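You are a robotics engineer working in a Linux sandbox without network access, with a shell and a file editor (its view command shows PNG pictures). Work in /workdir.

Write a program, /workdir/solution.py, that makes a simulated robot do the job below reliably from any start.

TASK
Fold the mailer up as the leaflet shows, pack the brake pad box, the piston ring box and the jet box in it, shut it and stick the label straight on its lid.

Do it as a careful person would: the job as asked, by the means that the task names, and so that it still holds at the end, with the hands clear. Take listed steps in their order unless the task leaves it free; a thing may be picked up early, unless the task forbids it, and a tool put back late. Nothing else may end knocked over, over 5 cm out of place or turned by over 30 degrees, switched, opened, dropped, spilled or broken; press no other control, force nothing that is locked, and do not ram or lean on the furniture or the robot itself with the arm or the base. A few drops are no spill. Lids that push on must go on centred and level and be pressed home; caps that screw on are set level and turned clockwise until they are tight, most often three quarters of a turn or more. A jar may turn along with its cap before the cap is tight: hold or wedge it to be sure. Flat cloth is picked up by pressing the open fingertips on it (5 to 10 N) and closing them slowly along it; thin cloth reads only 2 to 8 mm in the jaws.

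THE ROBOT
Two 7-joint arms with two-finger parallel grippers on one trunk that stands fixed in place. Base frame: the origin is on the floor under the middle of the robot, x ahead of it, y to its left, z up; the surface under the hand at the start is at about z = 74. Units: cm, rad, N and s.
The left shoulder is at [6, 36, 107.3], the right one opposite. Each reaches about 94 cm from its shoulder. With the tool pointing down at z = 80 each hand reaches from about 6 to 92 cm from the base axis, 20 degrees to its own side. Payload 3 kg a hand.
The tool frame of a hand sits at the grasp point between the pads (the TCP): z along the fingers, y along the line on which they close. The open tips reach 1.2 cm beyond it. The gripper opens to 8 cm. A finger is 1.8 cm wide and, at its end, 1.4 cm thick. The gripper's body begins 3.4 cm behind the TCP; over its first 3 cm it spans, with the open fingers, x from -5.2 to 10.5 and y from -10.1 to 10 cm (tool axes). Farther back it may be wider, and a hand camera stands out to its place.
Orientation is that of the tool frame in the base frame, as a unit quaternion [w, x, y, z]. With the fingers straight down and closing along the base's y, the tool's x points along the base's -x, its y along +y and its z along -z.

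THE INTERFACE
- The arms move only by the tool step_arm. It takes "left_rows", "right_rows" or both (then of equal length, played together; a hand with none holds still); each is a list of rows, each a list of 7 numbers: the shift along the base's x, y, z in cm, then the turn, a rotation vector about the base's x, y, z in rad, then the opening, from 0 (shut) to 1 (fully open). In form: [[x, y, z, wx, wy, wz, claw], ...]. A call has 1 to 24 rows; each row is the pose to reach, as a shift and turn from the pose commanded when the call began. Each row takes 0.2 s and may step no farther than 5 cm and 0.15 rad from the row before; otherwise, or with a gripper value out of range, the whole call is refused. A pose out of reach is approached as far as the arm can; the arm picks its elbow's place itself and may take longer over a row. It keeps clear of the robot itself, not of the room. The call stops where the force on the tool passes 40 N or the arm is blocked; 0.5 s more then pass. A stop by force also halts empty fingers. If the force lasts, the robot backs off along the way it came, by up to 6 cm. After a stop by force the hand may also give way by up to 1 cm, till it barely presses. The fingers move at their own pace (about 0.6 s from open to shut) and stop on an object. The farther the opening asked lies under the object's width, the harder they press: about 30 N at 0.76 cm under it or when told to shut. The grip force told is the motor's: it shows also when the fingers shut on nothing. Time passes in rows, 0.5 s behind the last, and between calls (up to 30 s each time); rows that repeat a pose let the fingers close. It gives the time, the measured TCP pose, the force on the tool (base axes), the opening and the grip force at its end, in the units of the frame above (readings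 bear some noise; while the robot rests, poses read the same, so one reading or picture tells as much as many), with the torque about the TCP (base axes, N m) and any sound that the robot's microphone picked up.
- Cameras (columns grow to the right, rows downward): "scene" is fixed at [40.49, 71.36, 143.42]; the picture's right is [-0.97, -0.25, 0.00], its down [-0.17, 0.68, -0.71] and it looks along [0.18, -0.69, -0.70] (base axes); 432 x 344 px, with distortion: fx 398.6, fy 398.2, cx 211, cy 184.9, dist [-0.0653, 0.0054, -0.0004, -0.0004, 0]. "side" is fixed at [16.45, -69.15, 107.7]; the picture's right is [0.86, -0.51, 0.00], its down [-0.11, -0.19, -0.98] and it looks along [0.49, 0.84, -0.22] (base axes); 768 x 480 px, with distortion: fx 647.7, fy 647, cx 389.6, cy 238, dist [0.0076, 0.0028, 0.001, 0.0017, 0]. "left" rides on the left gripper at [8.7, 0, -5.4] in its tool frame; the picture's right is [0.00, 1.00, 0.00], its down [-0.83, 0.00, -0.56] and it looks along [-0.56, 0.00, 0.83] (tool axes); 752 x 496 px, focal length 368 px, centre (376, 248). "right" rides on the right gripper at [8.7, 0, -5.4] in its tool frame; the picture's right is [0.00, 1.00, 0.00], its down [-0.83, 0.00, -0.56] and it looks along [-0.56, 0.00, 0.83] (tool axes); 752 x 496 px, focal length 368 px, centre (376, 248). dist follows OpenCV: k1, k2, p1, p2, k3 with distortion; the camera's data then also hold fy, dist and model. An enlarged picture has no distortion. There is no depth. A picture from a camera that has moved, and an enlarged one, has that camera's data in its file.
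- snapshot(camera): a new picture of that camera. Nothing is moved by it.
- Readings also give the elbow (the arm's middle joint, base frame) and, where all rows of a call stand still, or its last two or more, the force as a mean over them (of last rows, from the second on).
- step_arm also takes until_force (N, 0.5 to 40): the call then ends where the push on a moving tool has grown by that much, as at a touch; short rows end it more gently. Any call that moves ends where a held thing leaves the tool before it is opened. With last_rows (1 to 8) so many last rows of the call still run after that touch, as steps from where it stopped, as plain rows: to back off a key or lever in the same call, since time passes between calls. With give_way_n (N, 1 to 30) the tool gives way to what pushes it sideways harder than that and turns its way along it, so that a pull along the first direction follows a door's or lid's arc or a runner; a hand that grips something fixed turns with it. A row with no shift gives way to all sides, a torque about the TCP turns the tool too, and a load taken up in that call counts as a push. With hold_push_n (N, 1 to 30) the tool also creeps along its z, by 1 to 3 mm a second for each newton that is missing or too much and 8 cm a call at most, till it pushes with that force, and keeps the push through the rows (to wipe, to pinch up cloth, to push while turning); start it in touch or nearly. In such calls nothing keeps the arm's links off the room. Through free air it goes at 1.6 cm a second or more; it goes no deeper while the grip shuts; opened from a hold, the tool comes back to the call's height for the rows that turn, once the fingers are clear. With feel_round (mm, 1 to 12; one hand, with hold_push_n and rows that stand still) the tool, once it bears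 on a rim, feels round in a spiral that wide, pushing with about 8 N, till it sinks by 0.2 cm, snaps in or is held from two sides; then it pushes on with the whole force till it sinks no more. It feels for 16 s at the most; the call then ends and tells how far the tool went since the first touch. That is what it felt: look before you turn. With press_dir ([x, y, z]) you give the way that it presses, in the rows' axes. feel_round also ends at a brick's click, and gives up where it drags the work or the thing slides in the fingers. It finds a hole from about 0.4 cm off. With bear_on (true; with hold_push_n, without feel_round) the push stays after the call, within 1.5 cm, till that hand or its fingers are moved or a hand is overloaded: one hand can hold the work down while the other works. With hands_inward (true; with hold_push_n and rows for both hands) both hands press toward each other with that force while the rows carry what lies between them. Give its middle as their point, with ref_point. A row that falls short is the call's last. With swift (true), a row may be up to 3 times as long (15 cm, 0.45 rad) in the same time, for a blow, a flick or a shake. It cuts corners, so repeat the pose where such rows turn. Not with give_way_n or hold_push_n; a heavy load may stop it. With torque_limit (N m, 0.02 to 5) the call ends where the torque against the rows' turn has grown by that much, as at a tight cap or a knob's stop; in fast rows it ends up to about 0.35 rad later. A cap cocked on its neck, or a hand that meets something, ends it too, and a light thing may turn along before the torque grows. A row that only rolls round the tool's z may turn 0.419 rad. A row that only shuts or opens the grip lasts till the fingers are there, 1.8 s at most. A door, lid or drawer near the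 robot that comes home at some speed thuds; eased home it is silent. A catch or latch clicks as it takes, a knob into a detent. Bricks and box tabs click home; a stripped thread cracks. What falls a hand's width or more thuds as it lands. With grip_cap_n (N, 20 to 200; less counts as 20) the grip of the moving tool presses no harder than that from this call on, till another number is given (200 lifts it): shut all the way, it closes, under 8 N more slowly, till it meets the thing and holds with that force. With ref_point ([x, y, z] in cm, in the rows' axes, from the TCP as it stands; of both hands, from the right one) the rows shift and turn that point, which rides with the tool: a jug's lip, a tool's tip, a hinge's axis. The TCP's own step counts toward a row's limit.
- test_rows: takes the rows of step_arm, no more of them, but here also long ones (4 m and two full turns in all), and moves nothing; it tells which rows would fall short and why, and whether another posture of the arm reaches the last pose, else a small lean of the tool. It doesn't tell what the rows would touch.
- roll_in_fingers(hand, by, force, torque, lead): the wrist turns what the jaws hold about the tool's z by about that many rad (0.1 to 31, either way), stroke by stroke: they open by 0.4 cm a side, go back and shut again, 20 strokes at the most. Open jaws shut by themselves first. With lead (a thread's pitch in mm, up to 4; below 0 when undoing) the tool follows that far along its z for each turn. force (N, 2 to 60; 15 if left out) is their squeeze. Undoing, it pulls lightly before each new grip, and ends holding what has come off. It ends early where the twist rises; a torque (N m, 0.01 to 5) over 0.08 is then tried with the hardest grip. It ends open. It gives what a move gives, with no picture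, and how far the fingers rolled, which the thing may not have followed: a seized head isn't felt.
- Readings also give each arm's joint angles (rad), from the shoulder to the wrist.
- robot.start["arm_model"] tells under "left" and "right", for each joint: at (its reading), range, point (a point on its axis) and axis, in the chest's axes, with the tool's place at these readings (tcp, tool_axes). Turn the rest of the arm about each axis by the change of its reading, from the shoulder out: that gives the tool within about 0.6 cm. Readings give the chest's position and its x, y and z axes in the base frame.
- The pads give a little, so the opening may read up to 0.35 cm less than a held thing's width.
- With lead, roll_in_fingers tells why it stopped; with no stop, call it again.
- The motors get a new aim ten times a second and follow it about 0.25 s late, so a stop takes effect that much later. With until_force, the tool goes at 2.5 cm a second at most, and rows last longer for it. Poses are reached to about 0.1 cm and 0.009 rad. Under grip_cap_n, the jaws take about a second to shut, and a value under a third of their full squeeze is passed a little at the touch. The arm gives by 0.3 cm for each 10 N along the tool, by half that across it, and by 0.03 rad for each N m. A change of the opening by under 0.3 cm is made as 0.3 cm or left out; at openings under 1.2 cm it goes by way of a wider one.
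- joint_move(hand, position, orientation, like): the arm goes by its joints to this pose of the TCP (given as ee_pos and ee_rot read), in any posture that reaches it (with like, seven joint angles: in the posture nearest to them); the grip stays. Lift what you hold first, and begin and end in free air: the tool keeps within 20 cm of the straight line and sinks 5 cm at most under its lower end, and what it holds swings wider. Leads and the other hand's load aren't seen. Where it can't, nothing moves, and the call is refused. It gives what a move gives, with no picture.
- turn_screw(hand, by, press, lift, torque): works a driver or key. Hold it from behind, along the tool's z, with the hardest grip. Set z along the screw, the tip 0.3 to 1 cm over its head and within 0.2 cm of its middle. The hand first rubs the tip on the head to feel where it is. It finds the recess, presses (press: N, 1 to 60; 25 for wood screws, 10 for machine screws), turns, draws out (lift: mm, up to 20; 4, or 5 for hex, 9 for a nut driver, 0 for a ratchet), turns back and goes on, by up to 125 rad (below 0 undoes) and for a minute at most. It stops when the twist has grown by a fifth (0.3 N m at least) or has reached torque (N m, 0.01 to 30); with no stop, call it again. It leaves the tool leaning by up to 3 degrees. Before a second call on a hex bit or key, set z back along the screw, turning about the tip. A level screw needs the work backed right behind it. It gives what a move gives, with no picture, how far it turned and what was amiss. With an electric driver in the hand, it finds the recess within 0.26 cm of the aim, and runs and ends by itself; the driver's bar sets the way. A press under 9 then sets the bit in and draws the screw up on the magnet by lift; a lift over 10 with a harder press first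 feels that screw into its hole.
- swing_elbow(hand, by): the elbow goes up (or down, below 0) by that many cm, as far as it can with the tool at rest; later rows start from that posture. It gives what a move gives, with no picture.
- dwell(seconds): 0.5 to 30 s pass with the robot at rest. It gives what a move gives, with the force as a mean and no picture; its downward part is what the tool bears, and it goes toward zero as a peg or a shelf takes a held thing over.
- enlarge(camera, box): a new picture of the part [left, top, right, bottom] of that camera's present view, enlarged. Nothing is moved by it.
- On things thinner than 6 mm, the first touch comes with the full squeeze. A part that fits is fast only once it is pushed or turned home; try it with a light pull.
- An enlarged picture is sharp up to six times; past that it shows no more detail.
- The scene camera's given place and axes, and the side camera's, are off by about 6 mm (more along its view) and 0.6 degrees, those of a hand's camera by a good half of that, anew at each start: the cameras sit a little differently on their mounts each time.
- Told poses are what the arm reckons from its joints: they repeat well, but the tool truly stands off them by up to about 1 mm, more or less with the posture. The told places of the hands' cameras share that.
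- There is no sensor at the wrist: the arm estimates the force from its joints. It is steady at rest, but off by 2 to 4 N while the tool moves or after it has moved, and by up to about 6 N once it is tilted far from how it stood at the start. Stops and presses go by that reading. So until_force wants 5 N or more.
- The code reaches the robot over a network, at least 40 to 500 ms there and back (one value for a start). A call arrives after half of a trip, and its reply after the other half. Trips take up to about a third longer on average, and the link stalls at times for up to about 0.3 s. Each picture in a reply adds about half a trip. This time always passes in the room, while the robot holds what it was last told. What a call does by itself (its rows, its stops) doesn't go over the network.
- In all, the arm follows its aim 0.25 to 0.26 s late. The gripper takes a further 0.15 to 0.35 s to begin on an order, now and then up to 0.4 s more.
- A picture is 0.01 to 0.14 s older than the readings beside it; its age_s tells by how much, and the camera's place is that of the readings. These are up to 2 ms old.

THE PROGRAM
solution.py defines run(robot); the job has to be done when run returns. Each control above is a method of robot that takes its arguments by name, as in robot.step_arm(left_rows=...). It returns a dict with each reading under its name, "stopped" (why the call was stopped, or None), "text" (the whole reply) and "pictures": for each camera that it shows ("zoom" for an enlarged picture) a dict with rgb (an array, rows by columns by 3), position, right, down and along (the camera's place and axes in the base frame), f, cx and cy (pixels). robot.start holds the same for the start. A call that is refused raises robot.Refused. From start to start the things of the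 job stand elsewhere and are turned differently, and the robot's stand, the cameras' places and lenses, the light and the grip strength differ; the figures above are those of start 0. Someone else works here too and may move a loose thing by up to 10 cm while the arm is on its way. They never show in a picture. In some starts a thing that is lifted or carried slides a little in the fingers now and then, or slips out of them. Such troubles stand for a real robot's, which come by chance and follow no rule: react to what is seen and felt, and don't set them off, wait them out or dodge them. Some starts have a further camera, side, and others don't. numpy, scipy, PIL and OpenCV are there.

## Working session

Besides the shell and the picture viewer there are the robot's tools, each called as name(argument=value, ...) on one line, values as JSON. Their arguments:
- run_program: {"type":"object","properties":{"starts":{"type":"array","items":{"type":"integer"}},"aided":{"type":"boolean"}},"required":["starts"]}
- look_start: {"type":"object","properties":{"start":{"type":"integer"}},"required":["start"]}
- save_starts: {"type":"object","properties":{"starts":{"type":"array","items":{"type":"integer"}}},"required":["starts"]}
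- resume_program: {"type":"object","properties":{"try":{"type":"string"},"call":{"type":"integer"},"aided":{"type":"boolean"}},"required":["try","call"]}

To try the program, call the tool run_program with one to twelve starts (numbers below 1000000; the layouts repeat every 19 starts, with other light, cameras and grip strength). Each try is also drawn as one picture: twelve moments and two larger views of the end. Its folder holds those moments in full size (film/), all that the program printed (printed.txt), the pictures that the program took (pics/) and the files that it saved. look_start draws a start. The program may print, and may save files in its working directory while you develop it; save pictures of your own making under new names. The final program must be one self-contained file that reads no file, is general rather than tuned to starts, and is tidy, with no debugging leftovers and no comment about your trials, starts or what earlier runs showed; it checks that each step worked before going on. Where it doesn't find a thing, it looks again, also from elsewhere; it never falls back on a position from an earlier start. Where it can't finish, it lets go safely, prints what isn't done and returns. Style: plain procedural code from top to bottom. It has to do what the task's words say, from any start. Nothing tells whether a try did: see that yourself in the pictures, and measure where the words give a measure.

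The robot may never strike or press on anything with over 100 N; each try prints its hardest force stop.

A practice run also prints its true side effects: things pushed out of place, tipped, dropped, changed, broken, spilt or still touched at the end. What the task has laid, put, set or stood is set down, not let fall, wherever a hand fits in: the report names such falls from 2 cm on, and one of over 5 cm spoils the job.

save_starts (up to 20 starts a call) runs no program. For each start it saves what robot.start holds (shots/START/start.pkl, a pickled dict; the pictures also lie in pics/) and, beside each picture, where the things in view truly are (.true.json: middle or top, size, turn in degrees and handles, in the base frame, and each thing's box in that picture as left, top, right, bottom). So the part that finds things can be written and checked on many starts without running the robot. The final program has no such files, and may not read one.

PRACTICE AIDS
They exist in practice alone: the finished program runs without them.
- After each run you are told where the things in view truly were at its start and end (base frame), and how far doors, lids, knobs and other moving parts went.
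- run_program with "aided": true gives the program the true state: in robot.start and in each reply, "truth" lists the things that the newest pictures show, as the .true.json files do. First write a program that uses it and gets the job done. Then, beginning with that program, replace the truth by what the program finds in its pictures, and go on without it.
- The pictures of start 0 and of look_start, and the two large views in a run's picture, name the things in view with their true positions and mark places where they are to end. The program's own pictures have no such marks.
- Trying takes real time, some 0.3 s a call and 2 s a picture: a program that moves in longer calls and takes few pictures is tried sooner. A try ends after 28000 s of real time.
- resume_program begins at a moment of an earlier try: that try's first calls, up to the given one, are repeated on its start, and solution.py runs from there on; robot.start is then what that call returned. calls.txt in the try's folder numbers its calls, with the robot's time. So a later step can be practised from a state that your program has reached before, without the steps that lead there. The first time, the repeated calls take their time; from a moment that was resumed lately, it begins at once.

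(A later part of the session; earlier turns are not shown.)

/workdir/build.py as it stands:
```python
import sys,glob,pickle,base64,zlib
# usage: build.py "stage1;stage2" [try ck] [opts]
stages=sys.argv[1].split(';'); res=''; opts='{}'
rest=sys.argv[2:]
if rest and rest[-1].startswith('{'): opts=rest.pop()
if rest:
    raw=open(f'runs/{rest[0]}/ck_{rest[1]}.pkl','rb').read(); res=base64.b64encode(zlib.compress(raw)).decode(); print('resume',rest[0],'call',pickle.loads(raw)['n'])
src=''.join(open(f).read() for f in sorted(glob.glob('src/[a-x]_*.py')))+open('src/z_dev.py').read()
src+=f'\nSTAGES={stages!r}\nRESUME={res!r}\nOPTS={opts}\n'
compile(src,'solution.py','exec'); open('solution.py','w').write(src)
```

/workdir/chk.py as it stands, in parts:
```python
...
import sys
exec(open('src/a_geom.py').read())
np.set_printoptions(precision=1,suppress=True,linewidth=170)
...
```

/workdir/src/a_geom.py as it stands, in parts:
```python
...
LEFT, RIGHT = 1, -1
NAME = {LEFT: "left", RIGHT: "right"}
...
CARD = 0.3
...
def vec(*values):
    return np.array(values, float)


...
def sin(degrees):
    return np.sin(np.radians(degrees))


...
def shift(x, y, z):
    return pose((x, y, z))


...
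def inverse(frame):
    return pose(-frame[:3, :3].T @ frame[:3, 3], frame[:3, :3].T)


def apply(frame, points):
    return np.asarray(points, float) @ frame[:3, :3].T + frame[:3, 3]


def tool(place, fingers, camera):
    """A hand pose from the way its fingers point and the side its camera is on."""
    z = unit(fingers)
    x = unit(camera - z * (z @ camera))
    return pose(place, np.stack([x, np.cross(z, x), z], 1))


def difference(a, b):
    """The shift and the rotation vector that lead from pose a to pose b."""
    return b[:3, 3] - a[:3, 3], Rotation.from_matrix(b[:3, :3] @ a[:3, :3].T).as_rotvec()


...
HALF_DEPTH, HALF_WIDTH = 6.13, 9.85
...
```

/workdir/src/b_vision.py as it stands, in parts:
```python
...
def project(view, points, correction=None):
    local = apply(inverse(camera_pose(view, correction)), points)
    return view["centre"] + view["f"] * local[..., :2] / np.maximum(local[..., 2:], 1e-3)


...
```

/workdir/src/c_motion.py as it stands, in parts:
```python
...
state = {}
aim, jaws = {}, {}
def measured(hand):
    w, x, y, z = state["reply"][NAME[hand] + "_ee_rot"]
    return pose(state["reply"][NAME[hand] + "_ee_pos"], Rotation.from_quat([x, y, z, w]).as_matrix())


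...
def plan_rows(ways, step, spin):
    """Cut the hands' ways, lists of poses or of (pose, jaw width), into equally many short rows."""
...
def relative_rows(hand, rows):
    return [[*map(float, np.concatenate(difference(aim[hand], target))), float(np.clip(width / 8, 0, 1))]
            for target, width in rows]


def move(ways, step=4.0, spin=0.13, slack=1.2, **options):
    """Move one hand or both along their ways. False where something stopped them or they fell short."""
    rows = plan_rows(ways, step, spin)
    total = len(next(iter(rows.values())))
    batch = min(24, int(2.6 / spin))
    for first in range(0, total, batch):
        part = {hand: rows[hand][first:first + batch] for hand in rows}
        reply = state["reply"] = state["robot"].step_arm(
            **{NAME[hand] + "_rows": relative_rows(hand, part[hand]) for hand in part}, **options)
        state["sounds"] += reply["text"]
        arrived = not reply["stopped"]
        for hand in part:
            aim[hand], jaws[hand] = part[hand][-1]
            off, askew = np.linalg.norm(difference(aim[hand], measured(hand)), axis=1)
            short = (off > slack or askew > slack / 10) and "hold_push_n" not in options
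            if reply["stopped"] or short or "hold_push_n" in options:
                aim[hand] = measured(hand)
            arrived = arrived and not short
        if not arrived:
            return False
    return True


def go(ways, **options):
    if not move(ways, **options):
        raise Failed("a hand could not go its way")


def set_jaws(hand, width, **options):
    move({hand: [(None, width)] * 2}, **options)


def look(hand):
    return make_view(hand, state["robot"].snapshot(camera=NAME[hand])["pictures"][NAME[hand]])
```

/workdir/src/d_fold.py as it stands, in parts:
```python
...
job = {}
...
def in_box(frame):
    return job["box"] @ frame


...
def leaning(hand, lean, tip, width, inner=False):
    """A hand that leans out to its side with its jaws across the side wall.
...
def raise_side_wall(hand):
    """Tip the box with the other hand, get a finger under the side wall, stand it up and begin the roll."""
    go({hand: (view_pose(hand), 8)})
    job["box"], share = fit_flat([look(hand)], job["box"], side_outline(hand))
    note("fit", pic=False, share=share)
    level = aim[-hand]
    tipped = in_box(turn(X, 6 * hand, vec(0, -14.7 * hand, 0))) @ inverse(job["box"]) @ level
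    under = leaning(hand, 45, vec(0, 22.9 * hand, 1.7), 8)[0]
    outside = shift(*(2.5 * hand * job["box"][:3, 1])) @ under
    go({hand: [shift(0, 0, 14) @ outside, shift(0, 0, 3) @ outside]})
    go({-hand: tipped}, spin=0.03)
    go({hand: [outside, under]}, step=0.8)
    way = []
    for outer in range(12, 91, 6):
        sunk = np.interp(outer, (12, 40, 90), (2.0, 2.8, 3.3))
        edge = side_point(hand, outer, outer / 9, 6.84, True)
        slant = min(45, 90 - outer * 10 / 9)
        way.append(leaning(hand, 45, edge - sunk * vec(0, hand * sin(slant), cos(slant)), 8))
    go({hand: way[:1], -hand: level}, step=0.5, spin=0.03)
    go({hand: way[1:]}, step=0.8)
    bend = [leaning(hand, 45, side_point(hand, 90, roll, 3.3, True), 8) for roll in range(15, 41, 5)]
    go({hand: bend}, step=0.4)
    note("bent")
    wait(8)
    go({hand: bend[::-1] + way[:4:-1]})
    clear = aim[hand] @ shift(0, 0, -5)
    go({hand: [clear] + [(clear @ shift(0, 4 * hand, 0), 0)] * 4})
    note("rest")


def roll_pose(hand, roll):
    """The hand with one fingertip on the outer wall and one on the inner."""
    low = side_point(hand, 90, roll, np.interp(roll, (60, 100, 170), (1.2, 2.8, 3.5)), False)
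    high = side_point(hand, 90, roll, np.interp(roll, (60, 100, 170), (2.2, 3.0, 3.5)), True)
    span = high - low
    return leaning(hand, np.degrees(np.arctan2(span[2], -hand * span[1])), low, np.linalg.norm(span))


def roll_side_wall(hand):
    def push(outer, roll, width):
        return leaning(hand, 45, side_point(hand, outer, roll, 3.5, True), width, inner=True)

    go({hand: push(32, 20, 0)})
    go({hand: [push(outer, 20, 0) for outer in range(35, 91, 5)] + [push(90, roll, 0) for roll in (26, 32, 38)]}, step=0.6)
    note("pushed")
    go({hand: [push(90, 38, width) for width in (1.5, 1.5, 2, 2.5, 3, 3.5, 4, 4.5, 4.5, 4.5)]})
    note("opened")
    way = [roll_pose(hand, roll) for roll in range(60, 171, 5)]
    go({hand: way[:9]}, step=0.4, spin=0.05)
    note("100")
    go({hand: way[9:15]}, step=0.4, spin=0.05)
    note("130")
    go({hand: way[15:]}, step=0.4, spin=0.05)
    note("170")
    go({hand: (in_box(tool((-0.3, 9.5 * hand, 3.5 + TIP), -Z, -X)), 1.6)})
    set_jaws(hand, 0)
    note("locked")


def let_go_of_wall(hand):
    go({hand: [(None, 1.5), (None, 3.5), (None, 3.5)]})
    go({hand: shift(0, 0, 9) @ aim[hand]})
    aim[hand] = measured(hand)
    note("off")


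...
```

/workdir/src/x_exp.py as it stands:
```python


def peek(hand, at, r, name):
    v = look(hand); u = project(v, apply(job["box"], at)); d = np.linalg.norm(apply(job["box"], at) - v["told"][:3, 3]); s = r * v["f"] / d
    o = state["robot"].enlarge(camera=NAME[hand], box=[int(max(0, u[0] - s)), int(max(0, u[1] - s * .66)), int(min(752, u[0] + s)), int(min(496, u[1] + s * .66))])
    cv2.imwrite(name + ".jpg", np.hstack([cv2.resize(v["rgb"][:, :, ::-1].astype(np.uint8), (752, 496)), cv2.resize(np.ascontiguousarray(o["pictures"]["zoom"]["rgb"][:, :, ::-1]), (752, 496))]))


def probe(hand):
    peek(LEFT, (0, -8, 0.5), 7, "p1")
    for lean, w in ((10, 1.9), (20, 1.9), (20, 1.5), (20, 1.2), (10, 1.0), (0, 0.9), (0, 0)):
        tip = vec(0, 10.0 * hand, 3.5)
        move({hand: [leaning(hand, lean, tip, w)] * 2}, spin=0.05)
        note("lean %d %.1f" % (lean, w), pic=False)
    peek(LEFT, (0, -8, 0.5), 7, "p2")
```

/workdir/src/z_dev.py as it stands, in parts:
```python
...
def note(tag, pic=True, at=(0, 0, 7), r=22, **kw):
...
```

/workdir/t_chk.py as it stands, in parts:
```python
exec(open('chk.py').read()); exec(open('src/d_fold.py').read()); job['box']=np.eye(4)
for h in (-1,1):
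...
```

resume_program(try="037_start0", call=175, aided=true)

```text
start 0: the program ran to its end; ended at 418 s after 19 calls; force stops 0; side effects: parcel back is still touched; parcel left dust is still touched; parcel left back ear is still touched; parcel right side is still touched; parcel right inner is still touched; picture: runs/038_start0/film.png
truly, at the start (base frame, cm): mailer middle [49.4, 1.0, 74.1], turned -87.0 degrees; brake pad box middle [58.8, 34.4, 74.9], turned -2.0 degrees; mailer inside top [49.8, 1.0, 74.3], turned -87.0 degrees; piston ring box middle [67.0, 32.9, 74.8], turned -112.0 degrees; jet box middle [69.6, 21.7, 74.8], turned -85.0 degrees; label middle [71.1, -24.0, 81.5], turned -107.0 degrees; label feeder middle [75.0, -25.2, 77.7], turned -107.0 degrees; mailer right back ear middle [59.6, -10.7, 74.1], turned to 0.0 degrees (shut 90.0, open 0.0); mailer right lid wing middle [69.3, -9.3, 74.1], turned to 0.0 degrees (shut 90.0, open 0.0); mailer right wall top middle [50.3, -16.3, 74.1], turned to 0.0 degrees (shut 90.0, open 0.0); mailer right outer wall middle [50.1, -12.4, 74.1], turned to 0.0 degrees (shut 90.0, open 0.0); mailer right inner wall middle [50.6, -20.1, 74.1], turned to 0.0 degrees (shut 90.0, open 0.0); mailer left inner wall middle [48.2, 22.0, 74.1], turned to 0.0 degrees (shut 90.0, open 0.0); mailer back wall middle [59.1, 1.5, 74.1], turned to -0.0 degrees (shut 90.0, open 0.0); mailer left wall top middle [48.4, 18.2, 74.1], turned to 0.0 degrees (shut 90.0, open 0.0); mailer lid middle [68.6, 2.0, 74.1], turned to -0.0 degrees (shut 90.0, open 0.0)
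truly, at the end (base frame, cm): mailer middle [43.3, 0.9, 74.2], turned -87.0 degrees; brake pad box middle [58.8, 34.4, 74.9], turned -2.0 degrees; mailer inside top [43.7, 1.0, 74.3], turned -87.0 degrees; piston ring box middle [67.0, 32.9, 74.8], turned -112.0 degrees; jet box middle [69.6, 21.7, 74.8], turned -85.0 degrees; label middle [71.1, -24.0, 81.5], turned -107.0 degrees; mailer right inner wall middle [43.8, -8.3, 77.9], turned to 106.9 degrees (shut 90.0, open 0.0); mailer right outer wall middle [43.8, -8.9, 77.7], turned to 89.9 degrees (shut 90.0, open 0.0); mailer left back ear middle [48.9, 8.0, 77.6], turned to 172.0 degrees (shut 90.0, open 0.0); mailer right wall top middle [43.8, -8.6, 81.4], turned to 73.2 degrees (shut 90.0, open 0.0); mailer right front ear middle [40.2, -8.7, 77.8], turned to 89.6 degrees (shut 90.0, open 0.0); mailer right back ear middle [47.3, -8.4, 77.7], turned to 89.6 degrees (shut 90.0, open 0.0); mailer left outer wall middle [42.7, 14.3, 74.2], turned to 0.3 degrees (shut 90.0, open 0.0); mailer back wall middle [49.6, 1.2, 77.7], turned to 87.9 degrees (shut 90.0, open 0.0); mailer left front ear middle [39.2, 9.8, 77.8], turned to 99.3 degrees (shut 90.0, open 0.0); mailer left lid wing middle [50.5, 12.6, 87.2], turned to -6.7 degrees (shut 90.0, open 0.0)
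truly, parts that move: mailer right back ear turns from 90 (shut) to 0 (open) degrees: 0 at the start, 0 to 172 on the way, 89.6 at the end; mailer right lid wing turns from 90 (shut) to 0 (open) degrees: 0 at the start, -5.4 to 1.2 on the way, -0.8 at the end; mailer right wall top turns from 90 (shut) to 0 (open) degrees: 0 at the start, -0.4 to 98.2 on the way, 73.2 at the end; mailer right outer wall turns from 90 (shut) to 0 (open) degrees: 0 at the start, -0.6 to 90.5 on the way, 89.9 at the end; mailer right inner wall turns from 90 (shut) to 0 (open) degrees: 0 at the start, 0 to 106.9 on the way, 106.9 at the end; mailer left inner wall turns from 90 (shut) to 0 (open) degrees: 0 at the start, 0 to 0.3 on the way, 0.2 at the end; mailer back wall turns from 90 (shut) to 0 (open) degrees: -0 at the start, -0 to 88.8 on the way, 87.9 at the end; mailer left wall top turns from 90 (shut) to 0 (open) degrees: 0 at the start, -0.3 to 0.9 on the way, 0.9 at the end
[180] lean 10 1.9: B=88 Lbe=172 Lfe=99 Lw=-7 Rbe=90 Rfe=90 Ri=74 Ro=89 Rt=90 M=[ 0.2 -0.1  0.2  0.1  0. ] | L[ 1  1 -1] 0.49 R[ 0  0 -1] 1.82
[182] lean 20 1.9: B=88 Lbe=172 Lfe=99 Lw=-7 Rbe=90 Rfe=90 Ri=102 Ro=90 Rt=72 M=[ 0.1 -0.1  0.2  0.1  0. ] | L[0 0 1] 0.49 R[0 3 3] 1.69
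[184] lean 20 1.5: B=88 Lbe=172 Lfe=99 Lw=-7 Rbe=90 Rfe=90 Ri=102 Ro=90 Rt=72 M=[ 0.2 -0.2  0.2  1.1  0. ] | L[ 0 -2  0] 0.49 R[2 3 3] 1.76
[186] lean 20 1.2: B=88 Lbe=172 Lfe=99 Lw=-7 Rbe=90 Rfe=90 Ri=102 Ro=90 Rt=72 M=[ 0.2 -0.3  0.2  1.1  0. ] | L[ 0 -2  1] 0.49 R[1 6 6] 1.75
[188] lean 10 1.0: B=88 Lbe=172 Lfe=99 Lw=-7 Rbe=90 Rfe=90 Ri=102 Ro=90 Rt=72 M=[ 0.2 -0.3  0.2  1.1  0. ] | L[ 0 -3  1] 0.49 R[2 3 5] 1.39
[190] lean 0 0.9: B=88 Lbe=172 Lfe=99 Lw=-7 Rbe=90 Rfe=90 Ri=104 Ro=90 Rt=71 M=[ 0.2 -0.2  0.1  1.1  0. ] | L[ 1 -1  0] 0.49 R[1 0 4] 1.22
[192] lean 0 0.0: B=88 Lbe=172 Lfe=99 Lw=-7 Rbe=90 Rfe=90 Ri=107 Ro=90 Rt=73 M=[ 0.1 -0.4  0.2  1.1  0. ] | L[ 0 -3 -2] 0.49 R[3 6 3] 0.94
```

```bash
cd /workdir && python3 -c "
import cv2,numpy as np
cv2.imwrite('v/f.jpg',np.vstack([cv2.imread('runs/038_start0/p%d.jpg'%i) for i in (1,2)]))"
```

```text
(no output)
```

View /workdir/v/f.jpg

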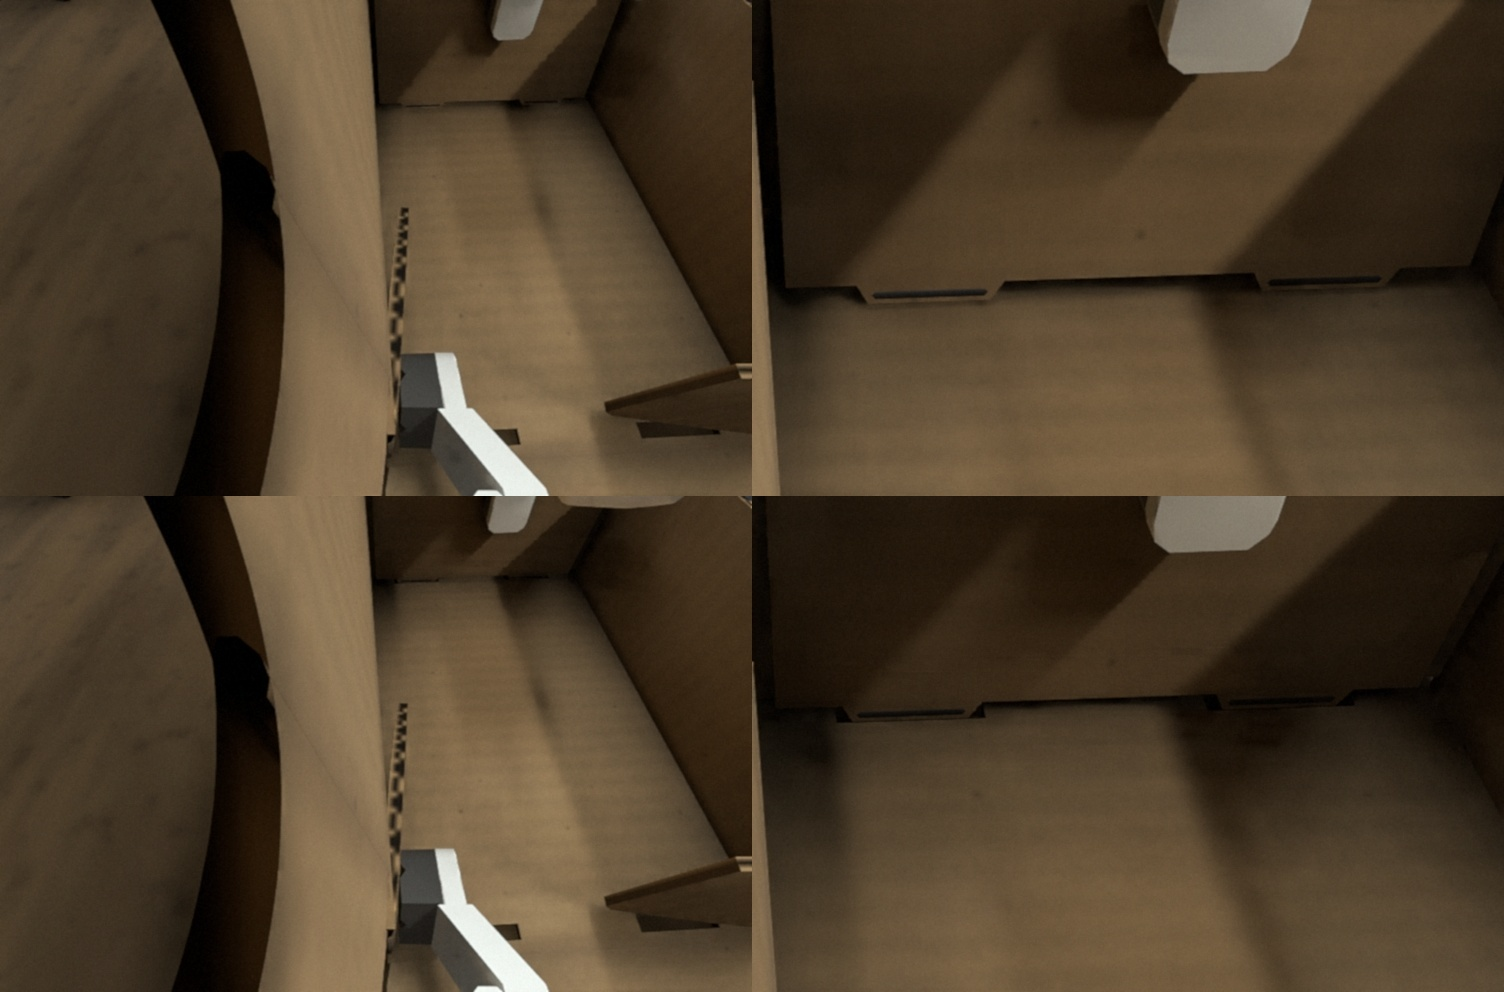

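```bash
cd /workdir && cat >> src/x_exp.py <<'EOF'


def probe2(hand):
    z = lambda: (inverse(job["box"]) @ measured(hand))[2, 3]
    set_jaws(hand, 1.3)
    note("loose", pic=False)
    move({hand: (in_box(tool((0.1, 9.7 * hand, 4.3), -Z, -X)), 1.3)}, step=0.15)
    note("low", pic=False, z=z())
    set_jaws(hand, 0.98)
    note("0.98", pic=False)
    for k in range(4):
        move({hand: shift(0, 0, -0.25) @ aim[hand]}, step=0.1)
        note("press", pic=False, z=z())
    peek(LEFT, (0, -8, 0.5), 7, "p1")
    move({hand: shift(0, 0, 0.9) @ aim[hand]}, step=0.2)
    let_go_of_wall(hand)
    peek(LEFT, (0, -8, 0.5), 7, "p2")
EOF
python3 build.py "probe2(RIGHT)" 038_start0 probeRIGHT
```

```text
resume 038_start0 call 194
```

resume_program(try="038_start0", call=194, aided=true)

```text
start 0: the program ran to its end; ended at 435 s after 23 calls; force stops 0; side effects: parcel back is still touched; parcel left dust is still touched; parcel left back ear is still touched; picture: runs/039_start0/film.png
truly, at the start (base frame, cm): mailer middle [49.4, 1.0, 74.1], turned -87.0 degrees; brake pad box middle [58.8, 34.4, 74.9], turned -2.0 degrees; mailer inside top [49.8, 1.0, 74.3], turned -87.0 degrees; piston ring box middle [67.0, 32.9, 74.8], turned -112.0 degrees; jet box middle [69.6, 21.7, 74.8], turned -85.0 degrees; label middle [71.1, -24.0, 81.5], turned -107.0 degrees; label feeder middle [75.0, -25.2, 77.7], turned -107.0 degrees; mailer right back ear middle [59.6, -10.7, 74.1], turned to 0.0 degrees (shut 90.0, open 0.0); mailer right lid wing middle [69.3, -9.3, 74.1], turned to 0.0 degrees (shut 90.0, open 0.0); mailer right wall top middle [50.3, -16.3, 74.1], turned to 0.0 degrees (shut 90.0, open 0.0); mailer right outer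 wall middle [50.1, -12.4, 74.1], turned to 0.0 degrees (shut 90.0, open 0.0); mailer right inner wall middle [50.6, -20.1, 74.1], turned to 0.0 degrees (shut 90.0, open 0.0); mailer left inner wall middle [48.2, 22.0, 74.1], turned to 0.0 degrees (shut 90.0, open 0.0); mailer back wall middle [59.1, 1.5, 74.1], turned to -0.0 degrees (shut 90.0, open 0.0); mailer left wall top middle [48.4, 18.2, 74.1], turned to 0.0 degrees (shut 90.0, open 0.0); mailer lid middle [68.6, 2.0, 74.1], turned to -0.0 degrees (shut 90.0, open 0.0)
truly, at the end (base frame, cm): mailer middle [43.4, 1.1, 74.2], turned -87.0 degrees; brake pad box middle [58.8, 34.4, 74.9], turned -2.0 degrees; mailer inside top [43.8, 1.2, 74.3], turned -87.0 degrees; piston ring box middle [67.0, 32.9, 74.8], turned -112.0 degrees; jet box middle [69.6, 21.7, 74.8], turned -85.0 degrees; label middle [71.1, -24.0, 81.5], turned -107.0 degrees; mailer left back ear middle [48.9, 8.1, 77.6], turned to 172.0 degrees (shut 90.0, open 0.0); mailer right wall top middle [43.8, -8.4, 81.3], turned to 81.8 degrees (shut 90.0, open 0.0); mailer right lid wing middle [51.2, -9.9, 87.2], turned to -0.8 degrees (shut 90.0, open 0.0); mailer left outer wall middle [42.8, 14.5, 74.2], turned to 0.3 degrees (shut 90.0, open 0.0); mailer back wall middle [49.6, 1.4, 77.7], turned to 88.7 degrees (shut 90.0, open 0.0); mailer right inner wall middle [43.8, -8.0, 77.8], turned to 97.5 degrees (shut 90.0, open 0.0); mailer right outer wall middle [43.8, -8.7, 77.7], turned to 89.7 degrees (shut 90.0, open 0.0); mailer left front ear middle [39.5, 10.0, 77.7], turned to 99.3 degrees (shut 90.0, open 0.0); mailer left lid wing middle [50.5, 12.8, 87.1], turned to -7.3 degrees (shut 90.0, open 0.0); mailer right front ear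 middle [40.3, -8.5, 77.7], turned to 89.6 degrees (shut 90.0, open 0.0)
truly, parts that move: mailer right back ear turns from 90 (shut) to 0 (open) degrees: 0 at the start, 0 to 89.6 on the way, 89.5 at the end; mailer right lid wing turns from 90 (shut) to 0 (open) degrees: 0 at the start, -0.8 to 0 on the way, -0.8 at the end; mailer right wall top turns from 90 (shut) to 0 (open) degrees: 0 at the start, 0 to 95.4 on the way, 81.8 at the end; mailer right outer wall turns from 90 (shut) to 0 (open) degrees: 0 at the start, 0 to 89.9 on the way, 89.7 at the end; mailer right inner wall turns from 90 (shut) to 0 (open) degrees: 0 at the start, 0 to 106.9 on the way, 97.5 at the end; mailer left inner wall turns from 90 (shut) to 0 (open) degrees: 0 at the start, 0 to 0 on the way, 0 at the end; mailer back wall turns from 90 (shut) to 0 (open) degrees: -0 at the start, -0 to 88.7 on the way, 88.7 at the end; mailer left wall top turns from 90 (shut) to 0 (open) degrees: 0 at the start, 0 to 0 on the way, 0 at the end
[197] loose: B=88 Lbe=172 Lfe=99 Lw=-7 Rbe=90 Rfe=90 Ri=103 Ro=90 Rt=77 M=[ 0.2 -0.1  0.2  1.1  0. ] | L[-1  1 -2] 0.49 R[ 3 -2  1] 1.33
[199] low: B=88 Lbe=172 Lfe=99 Lw=-7 Rbe=90 Rfe=90 Ri=99 Ro=90 Rt=80 M=[ 0.2 -0.2  0.2  1.1  0. ] | L[-1  0 -1] 0.49 R[1 1 0] 1.33 z=4.34
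  #200  heard: click, click
[201] 0.98: B=88 Lbe=172 Lfe=99 Lw=-7 Rbe=90 Rfe=90 Ri=100 Ro=90 Rt=80 M=[ 0.2 -0.2  0.2  1.1  0. ] | L[ 0  0 -2] 0.49 R[1 0 1] 0.97
[203] press: B=88 Lbe=172 Lfe=99 Lw=-7 Rbe=90 Rfe=90 Ri=100 Ro=90 Rt=80 M=[ 0.2 -0.2  0.2  1.1  0. ] | L[ 0  0 -2] 0.49 R[0 2 4] 0.97 z=4.26
[205] press: B=88 Lbe=172 Lfe=99 Lw=-7 Rbe=90 Rfe=90 Ri=100 Ro=90 Rt=81 M=[ 0.2 -0.2  0.2  1.1  0. ] | L[ 0  0 -2] 0.49 R[0 0 6] 0.97 z=4.04
[207] press: B=88 Lbe=172 Lfe=99 Lw=-7 Rbe=90 Rfe=90 Ri=100 Ro=90 Rt=81 M=[ 0.2 -0.2  0.2  1.1  0. ] | L[ 0  0 -2] 0.49 R[-1 -2 13] 0.97 z=4.03
[209] press: B=88 Lbe=172 Lfe=99 Lw=-7 Rbe=90 Rfe=90 Ri=98 Ro=90 Rt=82 M=[ 0.2 -0.2  0.2  1.1  0. ] | L[ 0  0 -2] 0.49 R[-2 -1 18] 0.97 z=4.01
[215] off: B=89 Lbe=172 Lfe=99 Lw=-7 Rfe=90 Ri=98 Ro=90 Rt=82 M=[ 0.2 -0.1  0.2  1.1  0. ] | L[-1  1 -2] 0.49 R[ 1  0 -1] 3.47
```

```bash
cd /workdir && python3 - <<'EOF'
s=open('src/d_fold.py').read()
old=s[s.index("    way = [roll_pose(hand, roll) for roll in range(60, 171, 5)]"):s.index("def let_go_of_wall")]
new='''    go({hand: [roll_pose(hand, roll) for roll in range(60, 141, 5)]}, step=0.4, spin=0.05)
    note("140")
    lock_side_wall(hand)


def astride_wall(hand, lean, reach):
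    """The hand astride a rolled wall, its inner fingertip this far inside the wall's outer face."""
    off = 2.4 * sin(max(0, -lean))
    return leaning(hand, lean, vec(0.3, (HALF_WIDTH + CARD / 2 + off) * hand, 3.4), reach + off)


def lock_side_wall(hand):
    """Close on the wall with the inner finger rising, so that the tabs ride over the base, and press them home."""
    state["sounds"] = ""
    go({hand: [astride_wall(hand, 5, 3.2), astride_wall(hand, -10, 2.9)]}, step=0.3, spin=0.04)
    note("-10", pic=False)
    closing = ((-10, 2.4), (-7.7, 1.9), (-5, 1.5), (0, 0.98))
    go({hand: [astride_wall(hand, *stop) for stop in closing for _ in range(3)]}, spin=0.04)
    note("closed", pic=False)
    go({hand: shift(0, 0, -0.95) @ aim[hand]}, step=0.12, slack=2)
    note("pressed")
    go({hand: shift(0, 0, 0.6) @ aim[hand]})


'''
s=s.replace(old,new)
s=s.replace('''    note("pushed")
    go({hand: [push(90, 38, width)''','''    go({hand: [push(90, 38, width)''').replace('''    note("opened")\n''','''    note("opened", pic=False)\n''').replace('    note("bent")\n','').replace('    note("rest")\n','')
open('src/d_fold.py','w').write(s)
EOF
cat > src/x_exp.py <<'EOF'


def peek(hand, at, r, name):
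    v = look(hand); u = project(v, apply(job["box"], at)); d = np.linalg.norm(apply(job["box"], at) - v["told"][:3, 3]); s = r * v["f"] / d
    o = state["robot"].enlarge(camera=NAME[hand], box=[int(max(0, u[0] - s)), int(max(0, u[1] - s * .66)), int(min(752, u[0] + s)), int(min(496, u[1] + s * .66))])
    cv2.imwrite(name + ".jpg", np.hstack([cv2.resize(v["rgb"][:, :, ::-1].astype(np.uint8), (752, 496)), cv2.resize(np.ascontiguousarray(o["pictures"]["zoom"]["rgb"][:, :, ::-1]), (752, 496))]))


def rest_of_roll(hand):
    go({hand: [roll_pose(hand, roll) for roll in range(60, 141, 5)]}, step=0.4, spin=0.05)
    note("140")
    lock_side_wall(hand)
EOF
python3 build.py "rest_of_roll(RIGHT);let_go_of_wall(RIGHT);hold_front_wall(RIGHT);release_back_wall(LEFT);raise_side_wall(LEFT);roll_side_wall(LEFT);let_go_of_wall(LEFT)" 037_start0 166
```

```text
resume 037_start0 call 166
```

resume_program(try="037_start0", call=166, aided=true)

```text
start 0: the program ran to its end; ended at 406 s after 7 calls; force stops 0; side effects: parcel back is still touched; parcel left dust is still touched; parcel left back ear is still touched; parcel right side is still touched; parcel right inner is still touched; picture: runs/040_start0/film.png
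truly, at the start (base frame, cm): mailer middle [49.4, 1.0, 74.1], turned -87.0 degrees; brake pad box middle [58.8, 34.4, 74.9], turned -2.0 degrees; mailer inside top [49.8, 1.0, 74.3], turned -87.0 degrees; piston ring box middle [67.0, 32.9, 74.8], turned -112.0 degrees; jet box middle [69.6, 21.7, 74.8], turned -85.0 degrees; label middle [71.1, -24.0, 81.5], turned -107.0 degrees; label feeder middle [75.0, -25.2, 77.7], turned -107.0 degrees; mailer right back ear middle [59.6, -10.7, 74.1], turned to 0.0 degrees (shut 90.0, open 0.0); mailer right lid wing middle [69.3, -9.3, 74.1], turned to 0.0 degrees (shut 90.0, open 0.0); mailer right wall top middle [50.3, -16.3, 74.1], turned to 0.0 degrees (shut 90.0, open 0.0); mailer right outer wall middle [50.1, -12.4, 74.1], turned to 0.0 degrees (shut 90.0, open 0.0); mailer right inner wall middle [50.6, -20.1, 74.1], turned to 0.0 degrees (shut 90.0, open 0.0); mailer left inner wall middle [48.2, 22.0, 74.1], turned to 0.0 degrees (shut 90.0, open 0.0); mailer back wall middle [59.1, 1.5, 74.1], turned to -0.0 degrees (shut 90.0, open 0.0); mailer left wall top middle [48.4, 18.2, 74.1], turned to 0.0 degrees (shut 90.0, open 0.0); mailer lid middle [68.6, 2.0, 74.1], turned to -0.0 degrees (shut 90.0, open 0.0)
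truly, at the end (base frame, cm): mailer middle [43.4, 1.2, 74.2], turned -88.0 degrees; brake pad box middle [58.8, 34.4, 74.9], turned -2.0 degrees; mailer inside top [43.8, 1.2, 74.3], turned -88.0 degrees; piston ring box middle [67.0, 32.9, 74.8], turned -112.0 degrees; jet box middle [69.6, 21.7, 74.8], turned -85.0 degrees; label middle [71.1, -24.0, 81.5], turned -107.0 degrees; mailer right inner wall middle [43.7, -7.9, 78.0], turned to 109.6 degrees (shut 90.0, open 0.0); mailer right outer wall middle [43.8, -8.6, 77.7], turned to 89.9 degrees (shut 90.0, open 0.0); mailer left back ear middle [48.9, 8.2, 77.6], turned to 172.0 degrees (shut 90.0, open 0.0); mailer right wall top middle [43.8, -8.3, 81.4], turned to 69.3 degrees (shut 90.0, open 0.0); mailer right front ear middle [40.1, -8.5, 77.8], turned to 89.7 degrees (shut 90.0, open 0.0); mailer right back ear middle [47.2, -8.2, 77.7], turned to 89.6 degrees (shut 90.0, open 0.0); mailer left outer wall middle [42.8, 14.6, 74.2], turned to 0.4 degrees (shut 90.0, open 0.0); mailer back wall middle [49.6, 1.5, 77.7], turned to 88.3 degrees (shut 90.0, open 0.0); mailer left front ear middle [39.3, 10.1, 77.7], turned to 99.4 degrees (shut 90.0, open 0.0); mailer left lid wing middle [50.5, 12.8, 87.1], turned to -6.9 degrees (shut 90.0, open 0.0)
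truly, parts that move: mailer right back ear turns from 90 (shut) to 0 (open) degrees: 0 at the start, 0 to 172 on the way, 89.6 at the end; mailer right lid wing turns from 90 (shut) to 0 (open) degrees: 0 at the start, -5.4 to 1.2 on the way, -0.8 at the end; mailer right wall top turns from 90 (shut) to 0 (open) degrees: 0 at the start, -0.4 to 98.1 on the way, 69.3 at the end; mailer right outer wall turns from 90 (shut) to 0 (open) degrees: 0 at the start, -0.6 to 90.5 on the way, 89.9 at the end; mailer right inner wall turns from 90 (shut) to 0 (open) degrees: 0 at the start, 0 to 109.6 on the way, 109.6 at the end; mailer left inner wall turns from 90 (shut) to 0 (open) degrees: 0 at the start, 0 to 0.3 on the way, 0.2 at the end; mailer back wall turns from 90 (shut) to 0 (open) degrees: -0 at the start, -0 to 88.8 on the way, 88.3 at the end; mailer left wall top turns from 90 (shut) to 0 (open) degrees: 0 at the start, -0.3 to 0.9 on the way, 0.9 at the end
[169] 140: B=88 Lbe=172 Lfe=99 Lw=-7 Rbe=90 Rfe=91 Ri=43 Ro=89 Rt=96 M=[0.2 0.  0.2 0.1 0. ] | L[ 0  2 -2] 0.49 R[ 2 -1  3] 3.02
[171] -10: B=88 Lbe=172 Lfe=99 Lw=-7 Rbe=90 Rfe=90 Ri=58 Ro=89 Rt=98 M=[ 0.1 -0.1  0.2  0.1  0. ] | L[ 0 -1 -2] 0.49 R[1 1 3] 3.33
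  #172 stopped in row 16 (right hand): the held thing left the tool; the commanded pose is now the measured stopped in row 16 (right hand): the held thing left the tool; the commanded pose is now the measured one
FAILED in rest_of_roll(RIGHT) a hand could not go its way [804, 773, 423]
[173] failed: B=88 Lbe=172 Lfe=99 Lw=-7 Rbe=90 Rfe=90 Ri=110 Ro=90 Rt=69 M=[ 0.2 -0.1  0.2  0.1  0. ] | L[ 0  0 -1] 0.49 R[0 0 1] 1.30
```

```bash
cd /workdir && python3 - <<'EOF'
s=open('src/c_motion.py').read()
old=s[s.index("def move(ways"):s.index("def go(")]
new='''def move(ways, step=4.0, spin=0.13, slack=1.2, carrying=False, **options):
    """Move one hand or both along their ways. False where something stopped them or they fell short."""
    rows = plan_rows(ways, step, spin)
    total, done = len(next(iter(rows.values()))), 0
    while done < total:
        part = {hand: rows[hand][done:done + min(24, int(2.6 / spin))] for hand in rows}
        reply = state["reply"] = state["robot"].step_arm(
            **{NAME[hand] + "_rows": relative_rows(hand, part[hand]) for hand in part}, **options)
        state["sounds"] += reply["text"]
        stopped = reply["stopped"] or ""
        row = re.search(r"row (\\d+)", stopped)
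        count = min(int(row.group(1)) if row else 24, len(next(iter(part.values()))))
        short = False
        for hand in part:
            aim[hand], jaws[hand] = part[hand][count - 1]
            off, askew = np.linalg.norm(difference(aim[hand], measured(hand)), axis=1)
            if stopped or off > slack or askew > slack / 10:
                aim[hand], short = measured(hand), True
        if short and (carrying or "held thing" not in stopped):
            return False
        done += count
        if short:
            rows = {hand: rows[hand][:done] + bridge + rows[hand][done:]
                    for hand, bridge in plan_rows({hand: part[hand][count - 1] for hand in part}, step, spin).items()}
            total = len(next(iter(rows.values())))
    return True


'''
s=s.replace(old,new)
open('src/c_motion.py','w').write(s)
s=open('src/a_geom.py').read()
s=s.replace("import cv2\n","import re\n\nimport cv2\n",1)
open('src/a_geom.py','w').write(s)
EOF
python3 build.py "rest_of_roll(RIGHT);let_go_of_wall(RIGHT);hold_front_wall(RIGHT);release_back_wall(LEFT);raise_side_wall(LEFT);roll_side_wall(LEFT);let_go_of_wall(LEFT)" 037_start0 166
```

```text
resume 037_start0 call 166
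```

resume_program(try="037_start0", call=166, aided=true)

```text
start 0: the program ran to its end; ended at 496 s after 53 calls; force stops 0; side effects: parcel front is still touched; picture: runs/041_start0/film.png
truly, at the start (base frame, cm): mailer middle [49.4, 1.0, 74.1], turned -87.0 degrees; brake pad box middle [58.8, 34.4, 74.9], turned -2.0 degrees; mailer inside top [49.8, 1.0, 74.3], turned -87.0 degrees; piston ring box middle [67.0, 32.9, 74.8], turned -112.0 degrees; jet box middle [69.6, 21.7, 74.8], turned -85.0 degrees; label middle [71.1, -24.0, 81.5], turned -107.0 degrees; label feeder middle [75.0, -25.2, 77.7], turned -107.0 degrees; mailer right back ear middle [59.6, -10.7, 74.1], turned to 0.0 degrees (shut 90.0, open 0.0); mailer right lid wing middle [69.3, -9.3, 74.1], turned to 0.0 degrees (shut 90.0, open 0.0); mailer right wall top middle [50.3, -16.3, 74.1], turned to 0.0 degrees (shut 90.0, open 0.0); mailer right outer wall middle [50.1, -12.4, 74.1], turned to 0.0 degrees (shut 90.0, open 0.0); mailer right inner wall middle [50.6, -20.1, 74.1], turned to 0.0 degrees (shut 90.0, open 0.0); mailer left inner wall middle [48.2, 22.0, 74.1], turned to 0.0 degrees (shut 90.0, open 0.0); mailer back wall middle [59.1, 1.5, 74.1], turned to -0.0 degrees (shut 90.0, open 0.0); mailer left wall top middle [48.4, 18.2, 74.1], turned to 0.0 degrees (shut 90.0, open 0.0); mailer lid middle [68.6, 2.0, 74.1], turned to -0.0 degrees (shut 90.0, open 0.0)
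truly, at the end (base frame, cm): mailer middle [43.1, 1.5, 74.2], turned -88.0 degrees; brake pad box middle [58.8, 34.4, 74.9], turned -2.0 degrees; mailer inside top [43.5, 1.5, 74.3], turned -88.0 degrees; piston ring box middle [67.0, 32.9, 74.8], turned -112.0 degrees; jet box middle [69.6, 21.7, 74.8], turned -85.0 degrees; label middle [71.1, -24.0, 81.5], turned -107.0 degrees; mailer right front ear middle [40.1, -8.1, 77.6], turned to 89.6 degrees (shut 90.0, open 0.0); mailer left wall top middle [42.7, 11.0, 81.3], turned to 81.1 degrees (shut 90.0, open 0.0); mailer left lid wing middle [49.1, 13.1, 87.3], turned to -0.9 degrees (shut 90.0, open 0.0); mailer right inner wall middle [43.5, -7.6, 77.9], turned to 98.2 degrees (shut 90.0, open 0.0); mailer right wall top middle [43.5, -8.0, 81.3], turned to 81.1 degrees (shut 90.0, open 0.0); mailer right outer wall middle [43.5, -8.3, 77.7], turned to 89.7 degrees (shut 90.0, open 0.0); mailer front wall middle [36.9, 1.2, 77.7], turned to 89.7 degrees (shut 90.0, open 0.0); mailer left inner wall middle [42.7, 10.6, 77.9], turned to 98.3 degrees (shut 90.0, open 0.0); mailer left outer wall middle [42.7, 11.4, 77.7], turned to 89.7 degrees (shut 90.0, open 0.0); mailer right back ear middle [46.9, -7.8, 77.6], turned to 89.6 degrees (shut 90.0, open 0.0)
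truly, parts that move: mailer right back ear turns from 90 (shut) to 0 (open) degrees: 0 at the start, 0 to 96.2 on the way, 89.6 at the end; mailer right lid wing turns from 90 (shut) to 0 (open) degrees: 0 at the start, -0.8 to 0 on the way, -0.8 at the end; mailer right wall top turns from 90 (shut) to 0 (open) degrees: 0 at the start, 0 to 98.1 on the way, 81.1 at the end; mailer right outer wall turns from 90 (shut) to 0 (open) degrees: 0 at the start, 0 to 90.5 on the way, 89.7 at the end; mailer right inner wall turns from 90 (shut) to 0 (open) degrees: 0 at the start, 0 to 108.5 on the way, 98.2 at the end; mailer left inner wall turns from 90 (shut) to 0 (open) degrees: 0 at the start, 0 to 100.6 on the way, 98.3 at the end; mailer back wall turns from 90 (shut) to 0 (open) degrees: -0 at the start, -0 to 88.7 on the way, 87.9 at the end; mailer left wall top turns from 90 (shut) to 0 (open) degrees: 0 at the start, 0 to 98.8 on the way, 81.1 at the end
[169] 140: B=88 Lbe=172 Lfe=99 Lw=-7 Rbe=90 Rfe=91 Ri=43 Ro=89 Rt=96 M=[0.2 0.  0.2 0.1 0. ] | L[ 0  2 -2] 0.49 R[ 2 -1  3] 3.02
[171] -10: B=88 Lbe=172 Lfe=99 Lw=-7 Rbe=90 Rfe=90 Ri=57 Ro=89 Rt=98 M=[ 0.2 -0.1  0.2  0.1  0. ] | L[ 0  0 -2] 0.49 R[1 2 2] 3.35
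  #172 stopped in row 16 (right hand): the held thing left the tool; the commanded pose is now the measured stopped in row 16 (right hand): the held thing left the tool; the commanded pose is now the measured one
  #173  heard: click, click
[174] closed: B=88 Lbe=172 Lfe=99 Lw=-7 Rbe=90 Rfe=90 Ri=100 Ro=90 Rt=80 M=[ 0.2 -0.1  0.2  0.1  0. ] | L[ 1  0 -1] 0.49 R[ 1 -1  1] 0.97
[176] pressed: B=88 Lbe=172 Lfe=99 Lw=-7 Rbe=90 Rfe=90 Ri=99 Ro=90 Rt=81 M=[ 0.2 -0.1  0.2  0.1  0. ] | L[ 1  1 -2] 0.49 R[ 1 -4 10] 0.97
[180] off: B=89 Lbe=172 Lfe=99 Lw=-7 Rfe=90 Ri=98 Ro=90 Rt=81 M=[ 0.1 -0.1  0.2  0.1  0. ] | L[ 0  0 -1] 0.49 R[ 3 -1  0] 3.46
[184] held: B=89 F=90 Lbe=172 Lfe=99 Lw=-7 Rfe=90 Ri=98 Ro=90 Rt=81 M=[ 0.  -0.1  0.2  0.1  0. ] | L[-2  0 -1] 0.49 R[3 2 0] 0.29
[187] released: B=88 F=90 Lfe=99 Rbe=90 Rfe=90 Ri=98 Ro=90 Rt=81 M=[-0.1 -0.2  0.2  0.1  0. ] | L[ 0  0 -3] 5.45 R[2 0 3] 0.29
[191] fit: B=88 F=90 Lfe=99 Rbe=90 Rfe=90 Ri=98 Ro=90 Rt=81 M=[ 0.1 -0.7  0.2  0.5  0. ] | L[ 1 -1 -3] 7.96 R[1 1 1] 0.29 share=0.88
[206] opened: F=90 Lbe=103 Lfe=100 Li=10 Lo=91 Lt=16 Rfe=90 Ri=98 Ro=90 Rt=81 M=[ 0.2 -0.7  0.1  0.5  0. ] | L[0 0 3] 4.50 R[ 2 -2  1] 0.29
[208] 140: F=90 Lbe=93 Lfe=94 Li=45 Lo=90 Lt=99 Rfe=90 Ri=98 Ro=90 Rt=81 M=[ 0.2 -0.6  0.2  0.5  0. ] | L[-2 -2  2] 3.20 R[ 3  4 -1] 0.29
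[210] -10: F=90 Lbe=92 Lfe=92 Li=62 Lo=90 Lt=99 Rfe=90 Ri=98 Ro=90 Rt=81 M=[ 0.1 -0.6  0.2  0.5  0. ] | L[ 0 -3  4] 3.22 R[2 5 0] 0.29
  #211 stopped in row 15 (left hand): the held thing left the tool; the commanded pose is now the measured  stopped in row 15 (left hand): the held thing left the tool; the commanded pose is now the measured one
  #212  heard: click, click
[213] closed: F=90 Lbe=90 Lfe=90 Li=100 Lo=90 Lt=80 Rfe=90 Ri=98 Ro=90 Rt=81 M=[ 0.2 -0.2  0.2  0.5  0. ] | L[-2 -2 -1] 1.01 R[ 2  3 -1] 0.29
[215] pressed: F=90 Lbe=90 Lfe=90 Li=100 Lo=90 Lt=81 Rfe=90 Ri=98 Ro=90 Rt=81 M=[ 0.1 -0.2  0.2  1.5  0. ] | L[-2 -1  9] 0.97 R[ 2  3 -1] 0.29
[219] off: F=90 Li=98 Lo=90 Lt=81 Rbe=90 Rfe=90 Ri=98 Ro=90 Rt=81 M=[ 0.1 -0.3  0.2  0.5  0. ] | L[ 0  1 -2] 3.53 R[1 0 0] 0.29
```

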